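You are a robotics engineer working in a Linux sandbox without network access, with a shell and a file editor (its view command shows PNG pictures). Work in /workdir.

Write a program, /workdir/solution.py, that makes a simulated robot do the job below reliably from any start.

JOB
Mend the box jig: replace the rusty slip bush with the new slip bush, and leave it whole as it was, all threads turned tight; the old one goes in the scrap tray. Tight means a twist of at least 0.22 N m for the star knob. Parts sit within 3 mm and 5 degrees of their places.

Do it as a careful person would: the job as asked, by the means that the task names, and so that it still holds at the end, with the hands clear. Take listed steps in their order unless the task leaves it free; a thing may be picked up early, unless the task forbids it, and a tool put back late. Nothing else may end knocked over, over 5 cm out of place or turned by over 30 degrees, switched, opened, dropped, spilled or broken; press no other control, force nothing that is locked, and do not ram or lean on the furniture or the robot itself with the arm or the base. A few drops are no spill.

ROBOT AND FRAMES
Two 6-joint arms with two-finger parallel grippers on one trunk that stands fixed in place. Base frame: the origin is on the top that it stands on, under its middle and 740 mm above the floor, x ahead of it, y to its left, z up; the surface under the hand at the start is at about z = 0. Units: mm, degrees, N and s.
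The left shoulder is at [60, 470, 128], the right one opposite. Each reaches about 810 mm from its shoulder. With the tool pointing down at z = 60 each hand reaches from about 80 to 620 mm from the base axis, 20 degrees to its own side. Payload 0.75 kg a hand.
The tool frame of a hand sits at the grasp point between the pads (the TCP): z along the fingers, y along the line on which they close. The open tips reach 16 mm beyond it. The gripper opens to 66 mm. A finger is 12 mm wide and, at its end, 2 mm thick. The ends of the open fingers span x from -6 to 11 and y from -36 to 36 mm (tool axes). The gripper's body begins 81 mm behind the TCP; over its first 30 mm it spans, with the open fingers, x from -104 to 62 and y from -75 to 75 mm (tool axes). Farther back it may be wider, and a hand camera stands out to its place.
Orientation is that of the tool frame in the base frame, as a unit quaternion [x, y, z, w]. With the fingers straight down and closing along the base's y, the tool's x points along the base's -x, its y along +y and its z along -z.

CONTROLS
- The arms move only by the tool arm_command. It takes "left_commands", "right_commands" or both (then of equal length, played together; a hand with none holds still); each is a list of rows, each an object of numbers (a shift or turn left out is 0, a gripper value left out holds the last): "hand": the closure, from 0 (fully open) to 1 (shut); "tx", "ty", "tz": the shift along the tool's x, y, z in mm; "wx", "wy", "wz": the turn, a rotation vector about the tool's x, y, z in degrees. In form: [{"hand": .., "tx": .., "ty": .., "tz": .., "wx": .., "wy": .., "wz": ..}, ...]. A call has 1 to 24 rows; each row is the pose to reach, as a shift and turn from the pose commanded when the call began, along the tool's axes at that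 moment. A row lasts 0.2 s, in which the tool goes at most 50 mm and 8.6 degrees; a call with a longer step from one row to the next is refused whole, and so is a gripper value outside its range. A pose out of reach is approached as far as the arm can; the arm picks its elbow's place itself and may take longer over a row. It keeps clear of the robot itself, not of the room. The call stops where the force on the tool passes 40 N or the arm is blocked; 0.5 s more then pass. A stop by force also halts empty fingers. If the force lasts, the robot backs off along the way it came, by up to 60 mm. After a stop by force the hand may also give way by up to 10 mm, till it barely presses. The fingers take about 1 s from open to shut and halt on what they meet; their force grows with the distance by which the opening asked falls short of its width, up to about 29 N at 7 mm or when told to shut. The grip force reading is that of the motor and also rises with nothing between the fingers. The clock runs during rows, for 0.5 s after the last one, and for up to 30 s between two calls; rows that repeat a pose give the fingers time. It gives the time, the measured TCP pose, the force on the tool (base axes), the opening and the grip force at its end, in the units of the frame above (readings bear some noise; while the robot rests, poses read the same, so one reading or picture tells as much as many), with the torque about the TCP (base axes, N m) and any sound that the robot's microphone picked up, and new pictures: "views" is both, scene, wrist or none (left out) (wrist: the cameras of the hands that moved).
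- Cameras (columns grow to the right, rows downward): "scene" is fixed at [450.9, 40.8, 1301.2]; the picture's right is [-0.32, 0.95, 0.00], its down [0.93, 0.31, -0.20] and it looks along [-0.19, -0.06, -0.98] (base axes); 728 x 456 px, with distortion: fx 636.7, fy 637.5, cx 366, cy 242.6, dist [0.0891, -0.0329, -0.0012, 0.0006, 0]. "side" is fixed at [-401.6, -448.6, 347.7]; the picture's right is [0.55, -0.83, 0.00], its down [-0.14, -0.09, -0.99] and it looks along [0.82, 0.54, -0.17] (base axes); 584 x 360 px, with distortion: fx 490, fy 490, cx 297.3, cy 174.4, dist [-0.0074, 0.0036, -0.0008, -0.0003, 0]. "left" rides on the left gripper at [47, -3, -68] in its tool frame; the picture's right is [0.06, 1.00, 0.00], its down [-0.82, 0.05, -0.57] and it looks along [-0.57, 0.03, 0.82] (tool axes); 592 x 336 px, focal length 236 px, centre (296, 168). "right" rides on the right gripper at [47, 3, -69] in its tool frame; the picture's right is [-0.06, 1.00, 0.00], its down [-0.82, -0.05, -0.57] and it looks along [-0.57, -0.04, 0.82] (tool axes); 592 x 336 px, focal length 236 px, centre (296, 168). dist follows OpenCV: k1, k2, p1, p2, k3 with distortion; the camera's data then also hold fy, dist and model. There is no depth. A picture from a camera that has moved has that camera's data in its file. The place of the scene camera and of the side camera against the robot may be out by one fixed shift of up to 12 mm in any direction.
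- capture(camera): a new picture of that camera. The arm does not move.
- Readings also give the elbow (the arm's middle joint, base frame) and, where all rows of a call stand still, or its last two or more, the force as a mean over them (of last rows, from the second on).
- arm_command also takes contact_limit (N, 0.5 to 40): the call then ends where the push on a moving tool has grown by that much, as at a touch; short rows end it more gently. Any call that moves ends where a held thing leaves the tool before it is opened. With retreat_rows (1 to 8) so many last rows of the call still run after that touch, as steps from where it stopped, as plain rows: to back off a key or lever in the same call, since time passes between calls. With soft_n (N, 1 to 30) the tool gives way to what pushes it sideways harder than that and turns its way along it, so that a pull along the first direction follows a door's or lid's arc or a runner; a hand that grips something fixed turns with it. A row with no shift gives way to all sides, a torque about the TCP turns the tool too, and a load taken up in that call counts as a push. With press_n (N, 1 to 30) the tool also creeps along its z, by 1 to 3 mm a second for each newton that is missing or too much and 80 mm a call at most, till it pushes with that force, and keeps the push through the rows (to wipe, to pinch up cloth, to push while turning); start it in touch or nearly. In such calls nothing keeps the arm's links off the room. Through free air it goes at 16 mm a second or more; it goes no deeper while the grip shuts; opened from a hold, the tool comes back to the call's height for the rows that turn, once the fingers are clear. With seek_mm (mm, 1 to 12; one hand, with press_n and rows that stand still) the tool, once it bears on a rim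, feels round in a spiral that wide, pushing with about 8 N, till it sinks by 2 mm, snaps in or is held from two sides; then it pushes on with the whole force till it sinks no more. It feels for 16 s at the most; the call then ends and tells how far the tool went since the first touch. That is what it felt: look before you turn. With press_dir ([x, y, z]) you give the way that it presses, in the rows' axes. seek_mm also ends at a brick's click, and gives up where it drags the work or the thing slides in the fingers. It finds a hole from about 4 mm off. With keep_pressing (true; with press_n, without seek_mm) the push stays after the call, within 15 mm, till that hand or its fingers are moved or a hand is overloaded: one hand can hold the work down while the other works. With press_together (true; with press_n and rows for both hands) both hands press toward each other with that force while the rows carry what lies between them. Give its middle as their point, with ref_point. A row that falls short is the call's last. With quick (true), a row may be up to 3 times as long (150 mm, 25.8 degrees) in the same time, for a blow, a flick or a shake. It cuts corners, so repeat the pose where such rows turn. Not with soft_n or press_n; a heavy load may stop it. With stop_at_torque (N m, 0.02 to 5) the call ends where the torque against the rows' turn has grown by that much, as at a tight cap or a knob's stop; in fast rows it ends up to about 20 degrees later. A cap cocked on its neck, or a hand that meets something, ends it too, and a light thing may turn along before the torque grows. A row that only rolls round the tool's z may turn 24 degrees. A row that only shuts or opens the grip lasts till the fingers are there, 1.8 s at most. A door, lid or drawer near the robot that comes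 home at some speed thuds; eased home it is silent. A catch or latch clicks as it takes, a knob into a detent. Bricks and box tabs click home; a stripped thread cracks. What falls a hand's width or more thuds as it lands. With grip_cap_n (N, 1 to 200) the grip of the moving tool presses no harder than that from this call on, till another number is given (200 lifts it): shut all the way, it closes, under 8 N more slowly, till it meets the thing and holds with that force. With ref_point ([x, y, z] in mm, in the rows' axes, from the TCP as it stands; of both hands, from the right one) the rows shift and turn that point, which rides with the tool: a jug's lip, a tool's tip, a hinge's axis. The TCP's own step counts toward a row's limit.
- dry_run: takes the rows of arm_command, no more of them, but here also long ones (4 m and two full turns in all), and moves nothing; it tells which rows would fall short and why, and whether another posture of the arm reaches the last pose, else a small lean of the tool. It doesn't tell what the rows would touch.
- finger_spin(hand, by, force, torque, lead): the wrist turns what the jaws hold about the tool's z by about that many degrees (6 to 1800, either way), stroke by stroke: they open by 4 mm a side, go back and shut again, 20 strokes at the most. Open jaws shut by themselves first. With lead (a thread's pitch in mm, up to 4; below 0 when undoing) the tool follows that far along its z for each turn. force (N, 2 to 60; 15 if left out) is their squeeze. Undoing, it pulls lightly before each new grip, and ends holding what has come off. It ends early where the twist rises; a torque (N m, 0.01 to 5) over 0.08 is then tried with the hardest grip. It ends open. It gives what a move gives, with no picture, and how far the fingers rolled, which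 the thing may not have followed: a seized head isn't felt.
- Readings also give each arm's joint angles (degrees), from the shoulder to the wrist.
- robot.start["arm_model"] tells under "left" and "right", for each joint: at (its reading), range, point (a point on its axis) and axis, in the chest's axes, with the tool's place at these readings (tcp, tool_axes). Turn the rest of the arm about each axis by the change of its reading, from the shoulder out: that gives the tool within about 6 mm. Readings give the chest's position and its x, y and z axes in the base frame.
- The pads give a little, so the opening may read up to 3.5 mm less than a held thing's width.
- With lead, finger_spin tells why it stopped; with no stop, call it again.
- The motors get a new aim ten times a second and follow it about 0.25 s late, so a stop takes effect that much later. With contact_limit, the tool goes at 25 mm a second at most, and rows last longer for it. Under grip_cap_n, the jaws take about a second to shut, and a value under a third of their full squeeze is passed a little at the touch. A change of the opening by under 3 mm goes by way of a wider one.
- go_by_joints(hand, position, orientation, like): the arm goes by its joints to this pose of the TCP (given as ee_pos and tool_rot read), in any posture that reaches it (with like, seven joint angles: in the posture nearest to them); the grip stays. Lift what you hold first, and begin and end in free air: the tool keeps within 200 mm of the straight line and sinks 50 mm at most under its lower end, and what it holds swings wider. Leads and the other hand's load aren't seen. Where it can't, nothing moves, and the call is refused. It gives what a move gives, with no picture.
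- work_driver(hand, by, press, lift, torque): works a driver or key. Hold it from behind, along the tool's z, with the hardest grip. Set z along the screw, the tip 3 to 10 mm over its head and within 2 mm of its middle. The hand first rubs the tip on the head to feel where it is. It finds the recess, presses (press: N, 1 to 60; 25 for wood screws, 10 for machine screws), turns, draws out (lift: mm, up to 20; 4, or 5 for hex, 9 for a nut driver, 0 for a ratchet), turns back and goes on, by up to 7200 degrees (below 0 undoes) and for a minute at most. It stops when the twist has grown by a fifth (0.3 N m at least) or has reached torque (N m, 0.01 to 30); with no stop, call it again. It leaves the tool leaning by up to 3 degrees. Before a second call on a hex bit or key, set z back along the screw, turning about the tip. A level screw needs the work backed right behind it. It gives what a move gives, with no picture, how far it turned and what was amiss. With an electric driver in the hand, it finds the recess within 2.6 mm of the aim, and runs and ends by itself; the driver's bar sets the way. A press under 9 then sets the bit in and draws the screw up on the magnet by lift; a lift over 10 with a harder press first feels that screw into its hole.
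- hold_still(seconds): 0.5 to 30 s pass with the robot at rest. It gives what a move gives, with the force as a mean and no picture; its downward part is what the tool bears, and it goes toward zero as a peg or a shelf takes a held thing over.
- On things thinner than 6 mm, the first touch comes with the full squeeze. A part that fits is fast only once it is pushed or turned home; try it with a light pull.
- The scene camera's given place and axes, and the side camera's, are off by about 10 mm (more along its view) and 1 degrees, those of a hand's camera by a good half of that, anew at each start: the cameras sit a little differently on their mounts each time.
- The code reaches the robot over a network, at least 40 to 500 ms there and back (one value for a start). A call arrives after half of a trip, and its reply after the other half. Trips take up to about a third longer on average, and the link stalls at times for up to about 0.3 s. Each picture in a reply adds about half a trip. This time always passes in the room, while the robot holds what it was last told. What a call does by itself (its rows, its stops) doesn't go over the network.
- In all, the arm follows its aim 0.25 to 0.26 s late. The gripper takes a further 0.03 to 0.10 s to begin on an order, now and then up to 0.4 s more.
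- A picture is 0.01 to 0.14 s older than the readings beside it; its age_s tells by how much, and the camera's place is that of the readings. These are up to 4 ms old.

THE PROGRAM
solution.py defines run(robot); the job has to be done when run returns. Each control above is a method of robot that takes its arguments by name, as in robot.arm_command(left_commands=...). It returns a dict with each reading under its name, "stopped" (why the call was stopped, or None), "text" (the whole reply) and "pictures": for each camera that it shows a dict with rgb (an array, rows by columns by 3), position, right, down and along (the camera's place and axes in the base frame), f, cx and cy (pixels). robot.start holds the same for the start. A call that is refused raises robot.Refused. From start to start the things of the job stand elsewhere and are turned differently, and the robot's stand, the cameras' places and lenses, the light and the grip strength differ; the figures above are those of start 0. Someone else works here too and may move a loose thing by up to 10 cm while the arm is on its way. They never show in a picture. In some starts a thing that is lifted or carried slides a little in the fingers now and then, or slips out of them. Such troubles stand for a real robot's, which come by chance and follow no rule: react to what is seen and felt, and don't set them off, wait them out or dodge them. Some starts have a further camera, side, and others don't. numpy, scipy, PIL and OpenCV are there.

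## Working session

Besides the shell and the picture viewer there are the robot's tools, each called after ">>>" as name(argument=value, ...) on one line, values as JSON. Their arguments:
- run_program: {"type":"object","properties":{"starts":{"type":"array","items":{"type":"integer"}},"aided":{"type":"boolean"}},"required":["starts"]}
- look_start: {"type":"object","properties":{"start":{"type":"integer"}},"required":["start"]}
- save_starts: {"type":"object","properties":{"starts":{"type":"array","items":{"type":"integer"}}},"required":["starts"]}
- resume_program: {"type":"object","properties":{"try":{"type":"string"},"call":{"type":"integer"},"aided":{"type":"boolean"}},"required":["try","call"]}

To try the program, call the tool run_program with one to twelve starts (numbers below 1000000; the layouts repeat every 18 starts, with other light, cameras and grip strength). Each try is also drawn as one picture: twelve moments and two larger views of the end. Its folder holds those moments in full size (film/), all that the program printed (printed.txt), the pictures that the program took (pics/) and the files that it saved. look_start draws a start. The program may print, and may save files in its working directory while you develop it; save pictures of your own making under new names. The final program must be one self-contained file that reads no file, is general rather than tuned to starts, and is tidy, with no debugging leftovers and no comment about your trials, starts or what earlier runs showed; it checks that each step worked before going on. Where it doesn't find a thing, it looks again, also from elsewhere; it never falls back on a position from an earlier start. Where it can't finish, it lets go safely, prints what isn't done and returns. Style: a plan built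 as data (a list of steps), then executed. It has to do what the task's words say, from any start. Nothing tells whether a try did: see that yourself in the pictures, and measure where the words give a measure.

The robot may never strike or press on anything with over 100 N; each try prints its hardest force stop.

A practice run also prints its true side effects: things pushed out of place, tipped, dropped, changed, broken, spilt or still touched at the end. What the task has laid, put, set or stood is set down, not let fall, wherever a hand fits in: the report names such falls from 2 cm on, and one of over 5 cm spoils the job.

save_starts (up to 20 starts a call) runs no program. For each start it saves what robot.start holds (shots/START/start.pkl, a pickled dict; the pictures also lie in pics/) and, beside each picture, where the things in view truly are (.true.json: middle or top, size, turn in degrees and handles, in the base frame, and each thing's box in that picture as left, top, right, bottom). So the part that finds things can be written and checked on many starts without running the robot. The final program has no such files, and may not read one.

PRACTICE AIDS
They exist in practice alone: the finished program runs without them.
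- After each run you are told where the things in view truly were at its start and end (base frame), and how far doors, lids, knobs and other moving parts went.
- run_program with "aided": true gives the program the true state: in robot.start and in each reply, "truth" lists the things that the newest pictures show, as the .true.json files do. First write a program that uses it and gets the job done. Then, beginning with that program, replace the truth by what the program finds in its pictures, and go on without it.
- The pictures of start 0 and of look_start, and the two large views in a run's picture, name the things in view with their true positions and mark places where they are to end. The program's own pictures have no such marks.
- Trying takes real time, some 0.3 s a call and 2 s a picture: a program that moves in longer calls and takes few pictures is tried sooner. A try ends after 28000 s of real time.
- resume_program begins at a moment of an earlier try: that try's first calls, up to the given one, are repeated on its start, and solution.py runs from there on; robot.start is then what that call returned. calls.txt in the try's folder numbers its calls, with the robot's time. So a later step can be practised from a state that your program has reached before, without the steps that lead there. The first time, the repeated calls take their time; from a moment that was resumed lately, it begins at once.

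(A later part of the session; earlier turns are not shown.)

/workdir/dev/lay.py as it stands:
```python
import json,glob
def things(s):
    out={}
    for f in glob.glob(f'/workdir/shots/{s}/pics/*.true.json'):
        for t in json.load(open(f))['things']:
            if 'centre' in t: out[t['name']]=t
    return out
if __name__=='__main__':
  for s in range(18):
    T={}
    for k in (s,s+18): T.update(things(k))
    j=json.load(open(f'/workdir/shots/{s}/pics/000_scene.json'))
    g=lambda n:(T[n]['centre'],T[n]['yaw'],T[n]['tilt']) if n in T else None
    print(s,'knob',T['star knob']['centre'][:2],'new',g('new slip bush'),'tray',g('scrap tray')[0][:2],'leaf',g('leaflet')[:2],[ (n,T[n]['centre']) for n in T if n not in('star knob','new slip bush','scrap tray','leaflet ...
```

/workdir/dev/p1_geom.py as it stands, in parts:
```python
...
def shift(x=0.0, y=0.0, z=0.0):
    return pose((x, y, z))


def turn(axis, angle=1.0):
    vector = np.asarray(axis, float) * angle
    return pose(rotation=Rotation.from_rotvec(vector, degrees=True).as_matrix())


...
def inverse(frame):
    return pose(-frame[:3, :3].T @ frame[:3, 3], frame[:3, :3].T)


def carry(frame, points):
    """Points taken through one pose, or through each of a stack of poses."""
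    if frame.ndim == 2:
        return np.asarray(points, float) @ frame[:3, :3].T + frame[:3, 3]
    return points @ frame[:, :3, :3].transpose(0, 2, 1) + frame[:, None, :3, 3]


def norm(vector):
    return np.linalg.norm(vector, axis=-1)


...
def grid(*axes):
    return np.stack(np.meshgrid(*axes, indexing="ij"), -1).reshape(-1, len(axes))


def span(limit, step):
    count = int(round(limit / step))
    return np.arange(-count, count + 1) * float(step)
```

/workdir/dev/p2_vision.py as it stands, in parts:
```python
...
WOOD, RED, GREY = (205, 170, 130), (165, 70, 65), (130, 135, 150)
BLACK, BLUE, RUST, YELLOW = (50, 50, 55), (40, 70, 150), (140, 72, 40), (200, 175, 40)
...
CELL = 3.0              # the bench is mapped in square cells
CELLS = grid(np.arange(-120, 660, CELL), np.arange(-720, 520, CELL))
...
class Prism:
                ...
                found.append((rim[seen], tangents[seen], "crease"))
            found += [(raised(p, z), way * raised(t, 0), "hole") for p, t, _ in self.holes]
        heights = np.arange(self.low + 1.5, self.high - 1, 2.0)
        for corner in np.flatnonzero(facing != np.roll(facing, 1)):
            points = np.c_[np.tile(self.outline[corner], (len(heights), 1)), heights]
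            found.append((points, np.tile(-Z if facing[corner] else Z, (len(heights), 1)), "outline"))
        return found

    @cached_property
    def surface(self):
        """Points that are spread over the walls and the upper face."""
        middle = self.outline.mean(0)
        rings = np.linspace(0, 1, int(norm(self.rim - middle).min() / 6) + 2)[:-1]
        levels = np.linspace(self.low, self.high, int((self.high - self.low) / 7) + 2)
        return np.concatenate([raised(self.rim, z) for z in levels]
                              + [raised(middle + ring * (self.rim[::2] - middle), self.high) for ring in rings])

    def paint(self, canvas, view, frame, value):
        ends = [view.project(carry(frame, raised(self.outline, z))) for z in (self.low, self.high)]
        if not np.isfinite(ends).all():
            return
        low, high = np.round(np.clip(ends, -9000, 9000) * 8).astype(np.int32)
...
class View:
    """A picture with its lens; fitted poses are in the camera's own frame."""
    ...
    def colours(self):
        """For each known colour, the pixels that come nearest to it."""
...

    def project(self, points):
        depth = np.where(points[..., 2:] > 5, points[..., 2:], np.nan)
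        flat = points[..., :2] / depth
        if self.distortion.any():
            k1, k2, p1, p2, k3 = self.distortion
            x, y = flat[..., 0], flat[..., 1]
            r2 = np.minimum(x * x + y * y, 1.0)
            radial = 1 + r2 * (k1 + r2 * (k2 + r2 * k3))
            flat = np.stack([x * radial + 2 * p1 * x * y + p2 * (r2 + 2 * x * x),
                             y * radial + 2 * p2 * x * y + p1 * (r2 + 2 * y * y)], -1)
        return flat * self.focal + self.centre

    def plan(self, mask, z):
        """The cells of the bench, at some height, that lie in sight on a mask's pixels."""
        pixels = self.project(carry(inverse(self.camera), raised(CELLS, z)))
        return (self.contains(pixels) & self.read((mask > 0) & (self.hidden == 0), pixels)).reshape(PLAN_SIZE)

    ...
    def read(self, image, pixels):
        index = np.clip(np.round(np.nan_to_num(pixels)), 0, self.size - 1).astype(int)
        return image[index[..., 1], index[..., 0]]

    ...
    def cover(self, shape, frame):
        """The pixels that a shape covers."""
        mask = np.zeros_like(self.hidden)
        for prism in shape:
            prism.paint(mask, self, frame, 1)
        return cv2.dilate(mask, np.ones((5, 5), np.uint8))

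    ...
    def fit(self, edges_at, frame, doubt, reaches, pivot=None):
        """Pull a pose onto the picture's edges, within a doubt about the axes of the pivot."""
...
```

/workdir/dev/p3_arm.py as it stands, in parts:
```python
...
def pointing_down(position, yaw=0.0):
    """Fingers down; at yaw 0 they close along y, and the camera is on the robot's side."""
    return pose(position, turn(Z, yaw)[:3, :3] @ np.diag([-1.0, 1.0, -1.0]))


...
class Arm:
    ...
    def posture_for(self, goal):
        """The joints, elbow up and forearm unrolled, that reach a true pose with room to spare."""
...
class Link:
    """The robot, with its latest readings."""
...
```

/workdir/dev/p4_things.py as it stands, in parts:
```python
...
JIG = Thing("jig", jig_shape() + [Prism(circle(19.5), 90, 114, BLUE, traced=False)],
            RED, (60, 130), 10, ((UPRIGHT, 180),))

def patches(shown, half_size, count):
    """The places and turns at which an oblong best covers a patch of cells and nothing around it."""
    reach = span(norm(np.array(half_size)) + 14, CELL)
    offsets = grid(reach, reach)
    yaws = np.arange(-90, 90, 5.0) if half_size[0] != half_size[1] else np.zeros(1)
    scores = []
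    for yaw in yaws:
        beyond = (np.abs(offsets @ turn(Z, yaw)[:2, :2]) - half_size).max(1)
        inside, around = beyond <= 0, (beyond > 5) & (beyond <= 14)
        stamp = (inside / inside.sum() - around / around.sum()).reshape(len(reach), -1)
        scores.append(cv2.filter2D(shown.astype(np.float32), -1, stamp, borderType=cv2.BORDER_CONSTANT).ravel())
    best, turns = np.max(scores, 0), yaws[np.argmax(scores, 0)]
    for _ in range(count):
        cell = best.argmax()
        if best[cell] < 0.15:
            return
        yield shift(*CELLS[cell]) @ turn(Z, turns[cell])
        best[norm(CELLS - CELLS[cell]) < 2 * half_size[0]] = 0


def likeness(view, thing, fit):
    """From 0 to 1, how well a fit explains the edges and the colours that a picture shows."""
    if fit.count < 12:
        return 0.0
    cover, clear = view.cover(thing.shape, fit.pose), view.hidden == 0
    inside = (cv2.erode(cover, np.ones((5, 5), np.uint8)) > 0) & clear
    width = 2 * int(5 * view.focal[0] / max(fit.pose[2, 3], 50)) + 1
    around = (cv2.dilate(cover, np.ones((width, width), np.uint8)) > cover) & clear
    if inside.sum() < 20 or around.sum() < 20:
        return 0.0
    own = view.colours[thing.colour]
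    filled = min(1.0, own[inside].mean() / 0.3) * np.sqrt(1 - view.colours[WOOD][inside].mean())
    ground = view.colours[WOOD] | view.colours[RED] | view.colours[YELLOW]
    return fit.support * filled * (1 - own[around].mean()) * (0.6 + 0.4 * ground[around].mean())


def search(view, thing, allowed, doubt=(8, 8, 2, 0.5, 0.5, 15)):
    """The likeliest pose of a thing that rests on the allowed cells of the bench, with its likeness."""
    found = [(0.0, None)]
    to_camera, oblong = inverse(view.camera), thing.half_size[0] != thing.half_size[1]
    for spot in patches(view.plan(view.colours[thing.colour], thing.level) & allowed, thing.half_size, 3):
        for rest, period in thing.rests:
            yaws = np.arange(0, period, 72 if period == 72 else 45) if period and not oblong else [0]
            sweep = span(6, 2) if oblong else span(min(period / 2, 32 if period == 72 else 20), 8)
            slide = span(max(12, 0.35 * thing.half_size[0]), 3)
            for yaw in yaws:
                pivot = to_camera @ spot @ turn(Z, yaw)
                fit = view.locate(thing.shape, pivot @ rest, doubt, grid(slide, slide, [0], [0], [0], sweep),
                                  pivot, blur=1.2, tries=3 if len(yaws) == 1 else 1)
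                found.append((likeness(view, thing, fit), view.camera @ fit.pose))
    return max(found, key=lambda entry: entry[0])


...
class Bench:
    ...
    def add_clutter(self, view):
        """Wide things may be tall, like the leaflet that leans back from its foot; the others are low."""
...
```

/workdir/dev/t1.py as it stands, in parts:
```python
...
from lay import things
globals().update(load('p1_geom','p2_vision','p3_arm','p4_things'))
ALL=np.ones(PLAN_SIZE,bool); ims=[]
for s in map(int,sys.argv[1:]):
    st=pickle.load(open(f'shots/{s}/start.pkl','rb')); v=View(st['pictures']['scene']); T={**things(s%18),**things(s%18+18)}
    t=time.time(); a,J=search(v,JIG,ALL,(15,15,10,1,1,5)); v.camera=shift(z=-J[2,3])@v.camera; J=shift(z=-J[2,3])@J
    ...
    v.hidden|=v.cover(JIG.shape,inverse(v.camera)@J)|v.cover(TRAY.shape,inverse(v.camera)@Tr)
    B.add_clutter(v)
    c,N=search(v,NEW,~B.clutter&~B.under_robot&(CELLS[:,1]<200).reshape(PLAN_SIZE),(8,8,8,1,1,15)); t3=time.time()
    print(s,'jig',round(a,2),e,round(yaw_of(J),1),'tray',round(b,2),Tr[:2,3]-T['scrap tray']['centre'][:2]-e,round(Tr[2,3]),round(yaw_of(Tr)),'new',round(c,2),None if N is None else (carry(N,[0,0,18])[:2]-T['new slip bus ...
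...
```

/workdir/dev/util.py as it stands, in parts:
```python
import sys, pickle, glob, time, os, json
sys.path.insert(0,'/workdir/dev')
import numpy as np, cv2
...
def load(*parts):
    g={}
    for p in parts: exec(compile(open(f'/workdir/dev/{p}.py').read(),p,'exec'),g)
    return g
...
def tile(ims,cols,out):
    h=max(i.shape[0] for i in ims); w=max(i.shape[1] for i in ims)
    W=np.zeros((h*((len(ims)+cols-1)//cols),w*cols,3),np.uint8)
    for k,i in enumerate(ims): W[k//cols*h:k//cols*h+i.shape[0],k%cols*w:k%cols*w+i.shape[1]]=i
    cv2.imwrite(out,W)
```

View /tmp/m.png

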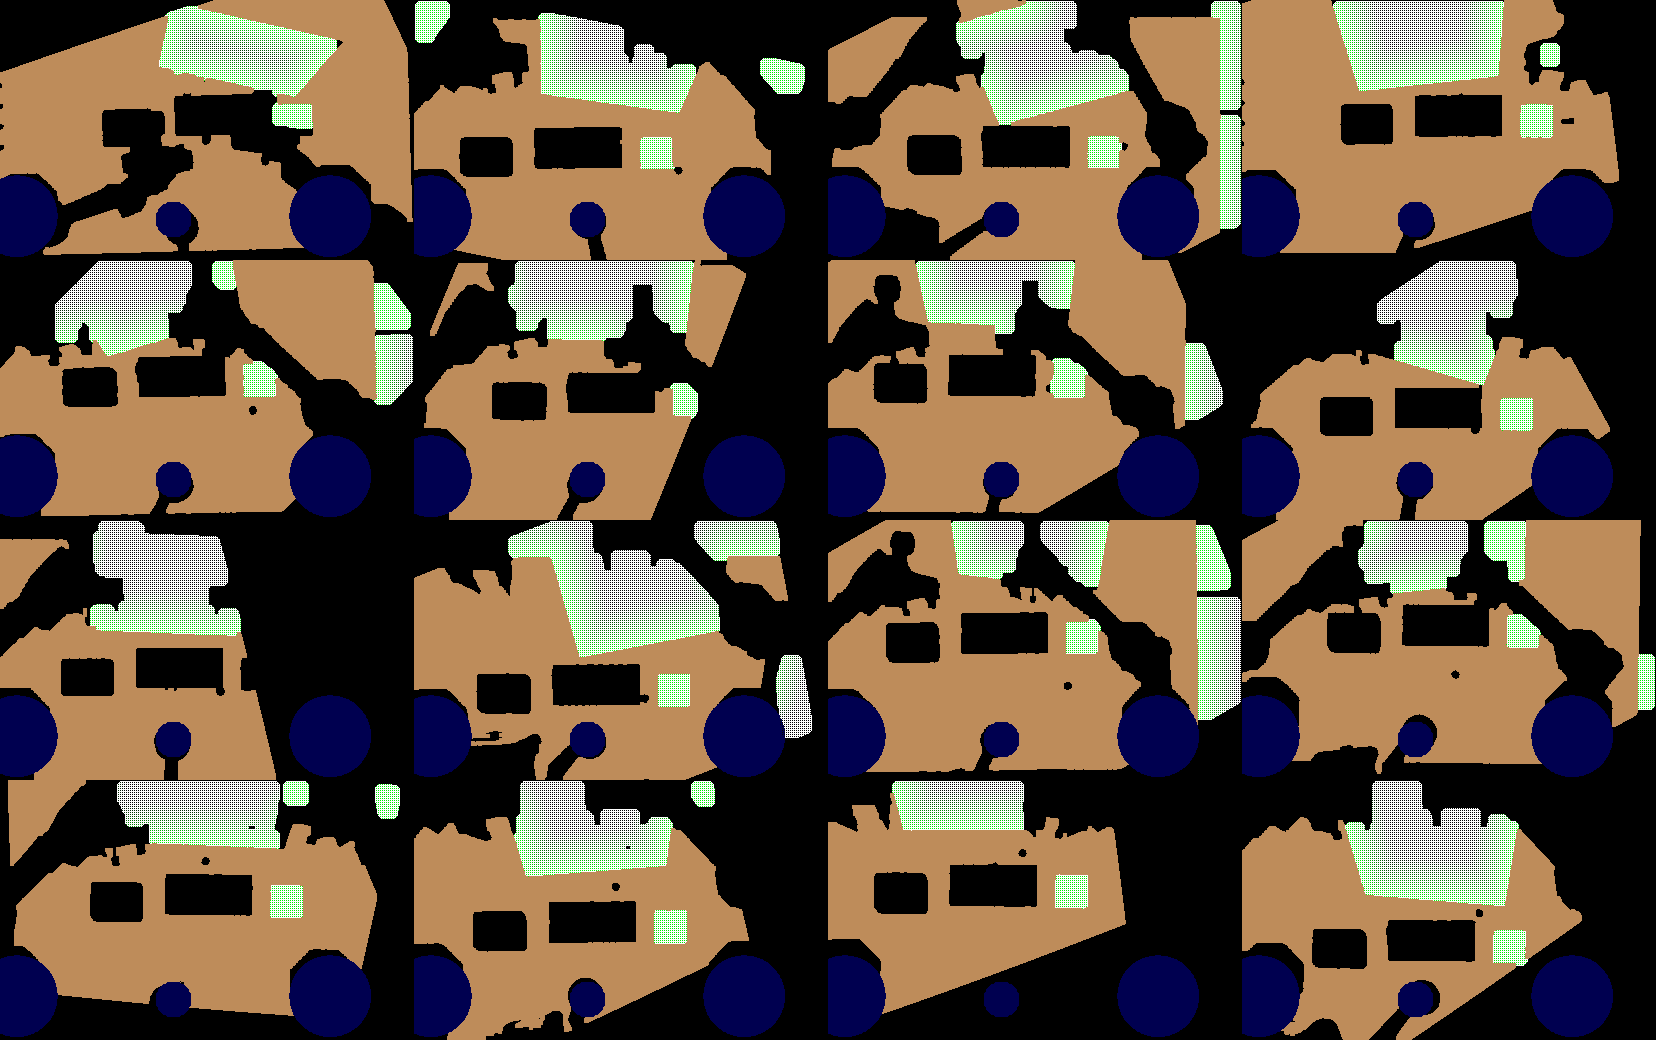

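```bash
cd /workdir; cat > dev/t2.py <<'E'
import sys; sys.path.insert(0,'/workdir/dev')
from util import *
from lay import things
globals().update(load('p1_geom','p2_vision','p3_arm','p4_things'))
ALL=np.ones(PLAN_SIZE,bool); ims=[]
for s in range(36):
    st=pickle.load(open(f'shots/{s}/start.pkl','rb')); v=View(st['pictures']['scene']); T={**things(s%18),**things(s%18+18)}
    a,J=search(v,JIG,ALL,(15,15,10,1,1,5)); v.camera=shift(z=-J[2,3])@v.camera
    e=np.r_[J[:2,3]-T['star knob']['centre'][:2],8]
    c=v.project(carry(inverse(v.camera),T['new slip bush']['centre']+e)).astype(int)
    im=np.zeros(v.rgb.shape,np.uint8)
    for k,m in v.colours.items(): im[m]=(255,255,255) if k is METAL else k[::-1]
    o=[cv2.resize(cv2.getRectSubPix(a,(40,40),tuple(map(float,c))),None,fx=4,fy=4,interpolation=k) for a,k in((v.rgb[...,::-1].astype(np.uint8).copy(),2),(im,0))]
    o=np.hstack(o); cv2.putText(o,str(s),(2,14),0,.5,(0,255,0)); ims.append(o)
tile(ims,6,'/tmp/m.png')
E
python dev/t2.py
```

```text
(no output)
```

View /tmp/m.png

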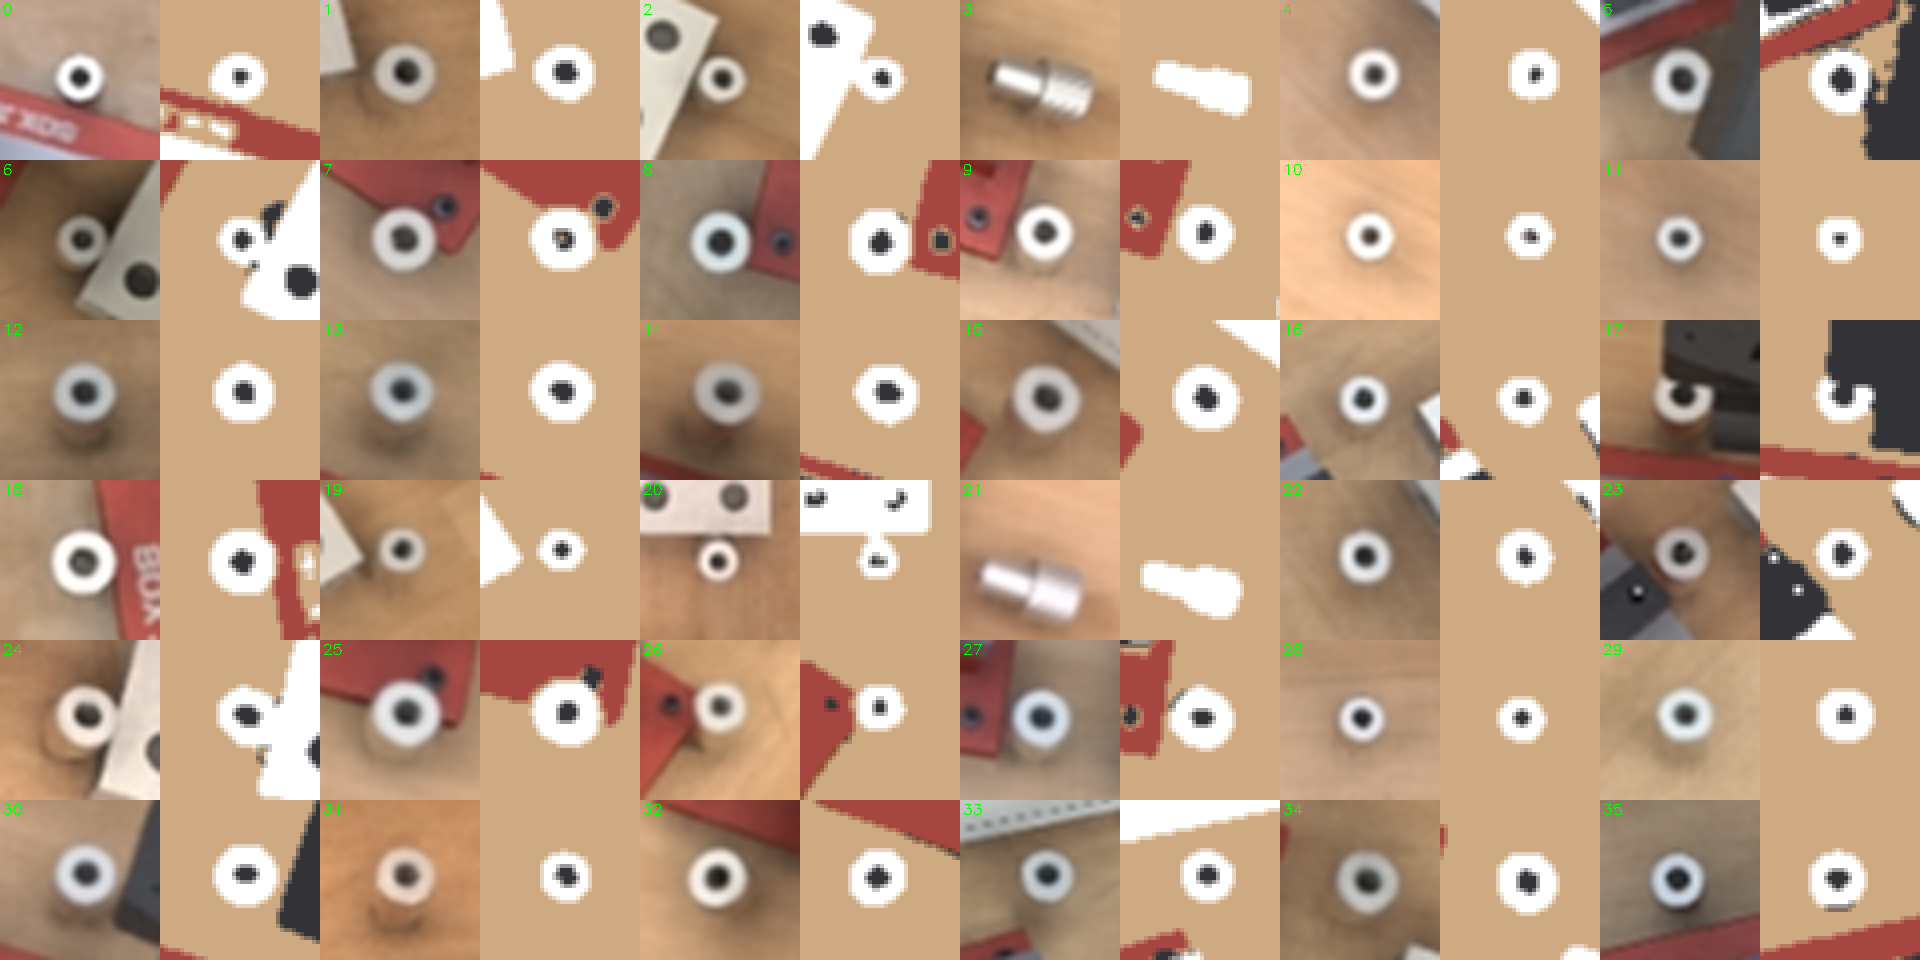

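```bash
cd /workdir; python - <<'E'
s=open('dev/p4_things.py').read()
a=s.index('def patches'); b=s.index('def likeness')
s=s[:a]+'''def patches(shown, crowded, half_size, count):
    """The places and turns at which an oblong best covers shown cells, with no crowded ones around it."""
    reach = span(norm(np.array(half_size)) + 16, CELL)
    offsets = grid(reach, reach)
    yaws = np.arange(-90, 90, 5.0) if half_size[0] != half_size[1] else np.zeros(1)

    def share(cells, stamp):
        weights = (stamp / stamp.sum()).reshape(len(reach), -1)
        return cv2.filter2D(cells.astype(np.float32), -1, weights, borderType=cv2.BORDER_CONSTANT).ravel()

    scores = []
    for yaw in yaws:
        beyond = (np.abs(offsets @ turn(Z, yaw)[:2, :2]) - half_size).max(1)
        scores.append(share(shown, beyond <= 0) * (1 - share(crowded, (beyond > 5) & (beyond <= 16))) ** 2)
    best, turns = np.max(scores, 0), yaws[np.argmax(scores, 0)]
    for _ in range(count):
        cell = best.argmax()
        if best[cell] < max(0.1, 0.4 * np.max(scores)):
            return
        yield shift(*CELLS[cell]) @ turn(Z, turns[cell])
        best[norm(CELLS - CELLS[cell]) < 2.5 * half_size[0]] = 0


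'''+s[b:]
s=s.replace('''    ground = view.colours[WOOD] | view.colours[RED] | view.colours[YELLOW]
    return fit.support * filled * (1 - own[around].mean()) * (0.6 + 0.4 * ground[around].mean())
''','''    return fit.support * filled * (1 - 0.5 * own[around].mean()) * (0.5 + 0.5 * view.ground[around].mean())
''')
s=s.replace('''    for spot in patches(view.plan(view.colours[thing.colour], thing.level) & allowed, thing.half_size, 3):
''','''    own = view.colours[thing.colour]
    shown, crowded = view.plan(own, thing.level) & allowed, view.plan(own | ~view.ground, thing.level)
    for spot in patches(shown, crowded, thing.half_size, 4):
''')
open('dev/p4_things.py','w').write(s)
s=open('dev/p2_vision.py').read()
s=s.replace('''    def project(self, points):''','''    @cached_property
    def ground(self):
        """The pixels of what parts may lie on: the bench, the jig's base and the tray."""
        return self.colours[WOOD] | self.colours[RED] | self.colours[YELLOW]

    def project(self, points):''')
open('dev/p2_vision.py','w').write(s)
s=open('dev/t1.py').read()
s=s.replace("    B.add_clutter(v)\n","    B.add_clutter(v); v.hidden=v.cover(JIG.shape[1:],inverse(v.camera)@J)\n")
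open('dev/t1.py','w').write(s)
E
python dev/t1.py $(seq 0 35) 39 57 | sed 's/array//'
```

```text
0 jig 0.61 [ -7.67 -12.15] 1.5 tray 0.38 [-6.06 26.26] 1 2 new 0.74 (([-1.23, -1.84]), 0) [0.83 0.47 1.5 ]
1 jig 0.8 [-9.19 -1.54] 0.2 tray 0.93 [-0.81  0.01] -6 0 new 0.63 (([1.22, 0.83]), 0) [0.62 0.47 1.52]
2 jig 0.81 [-5.92 -6.28] -0.2 tray 0.94 [1.39 0.51] -5 0 new 0.47 (([-0.58,  0.48]), 0) [0.59 0.46 1.47]
3 jig 0.92 [-13.36  -8.83] -0.1 tray 0.88 [ 0.85 -0.26] -5 0 new 0.46 (([ 4.93, -1.23]), 90) [0.62 0.47 1.51]
4 jig 0.77 [-14.74  -6.91] 1.2 tray 0.81 [-6.64 -1.42] -4 1 new 0.9 (([ 5.84, -1.61]), 0) [0.62 0.46 1.51]
5 jig 0.73 [-13.17  -3.82] -0.5 tray 0.69 [ 4.77 -0.19] -4 -1 new 0.74 (([-0.43,  0.72]), 0) [0.84 0.47 1.53]
6 jig 0.72 [-12.25  -2.42] -0.6 tray 0.75 [ 2.5  -0.51] -3 -1 new 0.3 (([-381.93,  209.25]), 90) [0.62 0.45 1.43]
7 jig 0.79 [-9.27  1.19] -0.2 tray 0.95 [0.51 0.23] -5 0 new 0.73 (([0.25, 0.53]), 0) [0.58 0.44 0.42]
8 jig 0.85 [-8.26  1.95] -0.0 tray 0.7 [-0.64  0.01] -5 0 new 0.88 (([-0.14,  0.14]), 0) [0.57 0.44 1.42]
9 jig 0.87 [-10.25  -7.72] 0.1 tray 0.93 [0.1  1.32] -6 0 new 0.7 (([1.05, 0.41]), 0) [0.57 0.44 0.43]
10 jig 0.78 [-5.28 10.3 ] 0.6 tray 0.88 [-2.55  0.26] -5 0 new 0.85 (([ 3.54, -0.85]), 0) [0.56 0.44 1.36]
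11 jig 0.79 [ 18.01 -21.11] -0.8 tray 0.79 [ 3.96 -0.15] -3 0 new 0.72 (([0.07, 2.34]), 0) [0.56 0.45 1.44]
12 jig 0.86 [-9.56 15.  ] -0.6 tray 0.93 [ 3.17 -0.  ] -3 -1 new 0.66 (([ 0.07, -1.42]), 0) [0.59 0.45 0.78]
13 jig 0.85 [7.93 4.56] 0.5 tray 0.93 [-0.77  1.96] -7 1 new 0.6 (([-0.19,  1.49]), 0) [0.58 0.44 1.12]
14 jig 0.9 [17.45 -5.07] -0.4 tray 0.85 [1.93 1.35] -7 0 new 0.52 (([-0.61, -0.24]), 0) [0.59 0.44 0.77]
15 jig 0.89 [  2.48 -29.23] -0.8 tray 0.85 [ 3.12 -0.09] -8 -1 new 0.64 (([-1.04,  0.28]), 0) [0.57 0.42 0.41]
16 jig 0.8 [ 5.46 -7.35] -0.1 tray 0.83 [-1.73 -2.32] -1 0 new 0.65 (([-0.71, -0.09]), 0) [0.53 0.42 0.7 ]
17 jig 0.8 [ 9.76 -4.14] -0.1 tray 0.84 [1.24 0.94] -6 0 new 0.47 (([-0.51, -0.22]), 0) [0.56 0.4  1.34]
18 jig 0.79 [0.63 9.64] 0.7 tray 0.81 [-5.43 -1.19] 0 1 new 0.93 (([-0.35, -1.  ]), 1) [0.53 0.41 1.28]
19 jig 0.8 [ 11.19 -10.6 ] 0.4 tray 0.87 [-3.12 -2.44] -4 1 new 0.54 (([1.85, 1.27]), 0) [0.53 0.41 1.37]
20 jig 0.82 [ 1.68 -3.4 ] -0.5 tray 0.78 [ 0.2  -1.42] -1 -2 new 0.52 (([-1.93,  1.35]), 0) [0.54 0.41 1.33]
21 jig 0.88 [-2.99  1.41] -1.2 tray 0.94 [8.36 3.92] -6 -1 new 0.49 (([-406.97,  405.82]), 90) [0.55 0.41 1.31]
22 jig 0.84 [-21.12 -28.55] -0.5 tray 0.75 [ 1.69 -0.86] -4 -1 new 0.84 (([0.56, 1.81]), 0) [0.52 0.41 1.33]
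23 jig 0.79 [-7.99  3.63] 0.2 tray 0.91 [-2.65 -2.76] 0 0 new 0.81 (([0.63, 1.3 ]), 0) [0.54 0.41 0.7 ]
24 jig 0.92 [-11.   -3.6] 0.0 tray 0.89 [0.89 1.59] -6 0 new 0.48 (([0.03, 0.08]), 0) [0.55 0.41 1.38]
25 jig 0.87 [-4.42  2.54] 0.6 tray 0.89 [-1.28  1.58] -6 1 new 0.68 (([ 0.87, -0.58]), 0) [0.55 0.41 0.38]
26 jig 0.81 [-0.82 -7.19] 0.8 tray 0.77 [-4.13 -0.82] -8 1 new 0.53 (([ 2.18, -1.  ]), 0) [0.73 0.41 1.37]
27 jig 0.77 [20.05 17.46] 0.1 tray 0.17 [63.91  4.32] 0 6 new 0.75 (([-0.75, -0.08]), 0) [0.74 0.41 0.71]
28 jig 0.8 [ 2.78 -4.92] -0.2 tray 0.72 [ 1.34 -1.93] 1 0 new 0.7 (([-0.22,  1.11]), 0) [0.54 0.42 1.38]
29 jig 0.87 [10.79 -4.15] 0.2 tray 0.92 [0.94 0.1 ] -8 0 new 0.65 (([ 0.05, -0.98]), 0) [0.75 0.42 0.7 ]
30 jig 0.7 [-0.67  8.04] 0.1 tray 0.19 [-24.64  -8.76] 0 26 new 0.61 (([-0.02, -0.22]), 0) [0.56 0.42 1.31]
31 jig 0.91 [20.66 10.75] 0.0 tray 0.86 [-0.36 -1.56] 0 0 new 0.53 (([-1.6 ,  0.52]), 0) [0.55 0.42 1.36]
32 jig 0.62 [5.01 0.16] -0.2 tray 0.61 [ 0.68 -1.4 ] -1 0 new 0.67 (([-0.48,  0.04]), 0) [0.69 0.39 1.29]
33 jig 0.89 [22.17 -0.89] -0.2 tray 0.72 [-1.56 -2.39] -1 0 new 0.57 (([-0.54, -0.4 ]), 0) [0.69 0.38 0.96]
34 jig 0.86 [17.27 18.11] -0.2 tray 0.91 [2.15 1.8 ] -4 0 new 0.68 (([-2.02,  0.32]), 0) [0.51 0.4  0.67]
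35 jig 0.79 [ 11.43 -20.76] 0.8 tray 0.63 [-3.14 -3.58] -1 3 new 0.87 (([-1.54,  1.57]), 0) [0.5  0.39 1.27]
39 jig 0.83 [-7.51  3.16] -0.0 tray 0.68 [-1.71 -1.87] 0 0 new 0.44 (([-1.41,  1.74]), 90) [0.51 0.39 1.31]
57 jig 0.87 [-10.78   9.6 ] -0.3 tray 0.85 [ 2.21 -1.6 ] -2 -2 new 0.41 (([-7.03, -4.89]), 180) [0.5  0.39 1.26]
```

```bash
cd /workdir; python - <<'E'
import sys; sys.path.insert(0,'/workdir/dev')
from util import *
globals().update(load('p1_geom','p2_vision','p3_arm','p4_things'))
class Rb: pass
r=Rb(); r.start=pickle.load(open('shots/0/start.pkl','rb')); L=Link(r); A=Arm(L,'right'); B=Arm(L,'left')
print(A.points,A.axes,A.ranges,A.zero,A.home,sep='\n')
P=A.points
print(norm(P[2]-P[1]),norm(P[4]-P[2]),norm(A.home[:3,3]-P[4]))
for p in ((322,30,114),(322,30,150),(322,-20,150),(322,-2,125),(172,-20,114),(150,-330,30),(200,-470,30),(330,-500,280)):
    g=pointing_down(p,0); t=time.time(); print(p,A.posture_for(g),B.posture_for(g),round(norm(g[:3,3]+200*Z-A.shoulder)),round(time.time()-t,4))
import glob
for s in range(0,36,3):
    st=pickle.load(open(f'shots/{s}/start.pkl','rb')); print(st['right_ee_pos'],st['left_ee_pos'],st['arm_model']['right']['point'][1],st['chest position'])
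E
```

```text
[[  60.1 -470.1   79.9]
 [  60.1 -470.1  127.9]
 [ 114.9 -405.2  421.8]
 [ 242.6 -254.   450.3]
 [ 306.5 -178.4  464.6]
 [ 305.8 -179.2  359.8]]
[[ 0.    0.    1.  ]
 [-0.76  0.65  0.  ]
 [-0.76  0.65  0.  ]
 [ 0.64  0.76  0.14]
 [-0.76  0.65  0.  ]
 [-0.01 -0.01 -1.  ]]
[[-175.  175.]
 [-104.   70.]
 [   2.  178.]
 [-175.  175.]
 [-105.  126.]
 [-175.  175.]]
[49.81  4.89 76.91  0.01 98.79 49.68]
[[  -1.     -0.     -0.01  305.2 ]
 [  -0.      1.     -0.01 -180.  ]
 [   0.01   -0.01   -1.    264.8 ]
 [   0.      0.      0.      1.  ]]
305.92852106333595 299.9677315979171 199.8106353525758
(322, 30, 114) [62.35 49.49 33.56  0.04 96.96 62.31] [59.23 33.13 63.16  0.04 83.73 59.18] 594 0.0026
(322, 30, 150) None [59.23 32.66 57.08  0.04 90.28 59.18] 607 0.0009
(322, -20, 150) [59.8  35.04 52.98  0.04 92.01 59.75] None 566 0.0009
(322, -2, 125) [60.76 39.4  50.05  0.04 90.56 60.72] [60.96 40.42 48.24  0.04 91.36 60.92] 571 0.0019
(172, -20, 114) [76.03 22.88 80.1   0.05 77.02 75.97] [77.13 30.95 66.88  0.05 82.18 77.08] 500 0.0016
(150, -330, 30) [ 57.28 -22.24 153.65   0.05  48.62  57.2 ] None 195 0.0011
(200, -470, 30) None None 173 0.0
(330, -500, 280) [ -6.31 -15.85  96.84  -0.    99.05  -6.36] None 445 0.0009
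[305.1, -180.0, 264.8] [281.9, 71.6, 302.0] [60.0, -470.0, 0.0] [0.1, -0.1, 127.9]
[283.1, -308.5, 327.8] [300.6, 469.9, 325.4] [60.0, -470.0, 0.0] [0.0, 0.1, 127.9]
[281.7, -70.2, 291.7] [287.3, 207.6, 304.5] [60.0, -470.0, 0.0] [-0.0, -0.0, 128.0]
[332.7, -121.0, 264.3] [306.6, 177.4, 264.8] [60.0, -470.0, 0.0] [0.1, -0.1, 128.0]
[383.9, -293.6, 264.7] [341.5, 96.4, 263.5] [60.0, -470.0, 0.0] [0.1, 0.1, 128.0]
[334.7, -116.2, 263.8] [331.5, 126.2, 263.7] [60.0, -470.0, 0.0] [0.1, -0.2, 128.0]
[345.5, -235.9, 264.9] [347.9, 72.6, 265.0] [60.0, -470.0, 0.0] [0.1, 0.1, 128.1]
[286.9, -305.1, 353.1] [288.7, 31.4, 262.6] [60.0, -470.0, 0.0] [0.2, -0.0, 128.1]
[346.6, -75.3, 262.4] [290.0, 204.3, 295.4] [60.0, -470.0, 0.0] [0.1, 0.0, 127.9]
[326.1, -138.2, 264.7] [307.6, 175.4, 308.6] [60.0, -470.0, 0.0] [-0.1, -0.0, 128.0]
[298.1, -192.3, 296.2] [288.8, 31.6, 263.2] [60.0, -470.0, 0.0] [0.1, 0.0, 128.1]
[329.2, -130.2, 263.7] [318.5, 156.5, 264.0] [60.0, -470.0, 0.0] [0.0, -0.1, 127.9]
```

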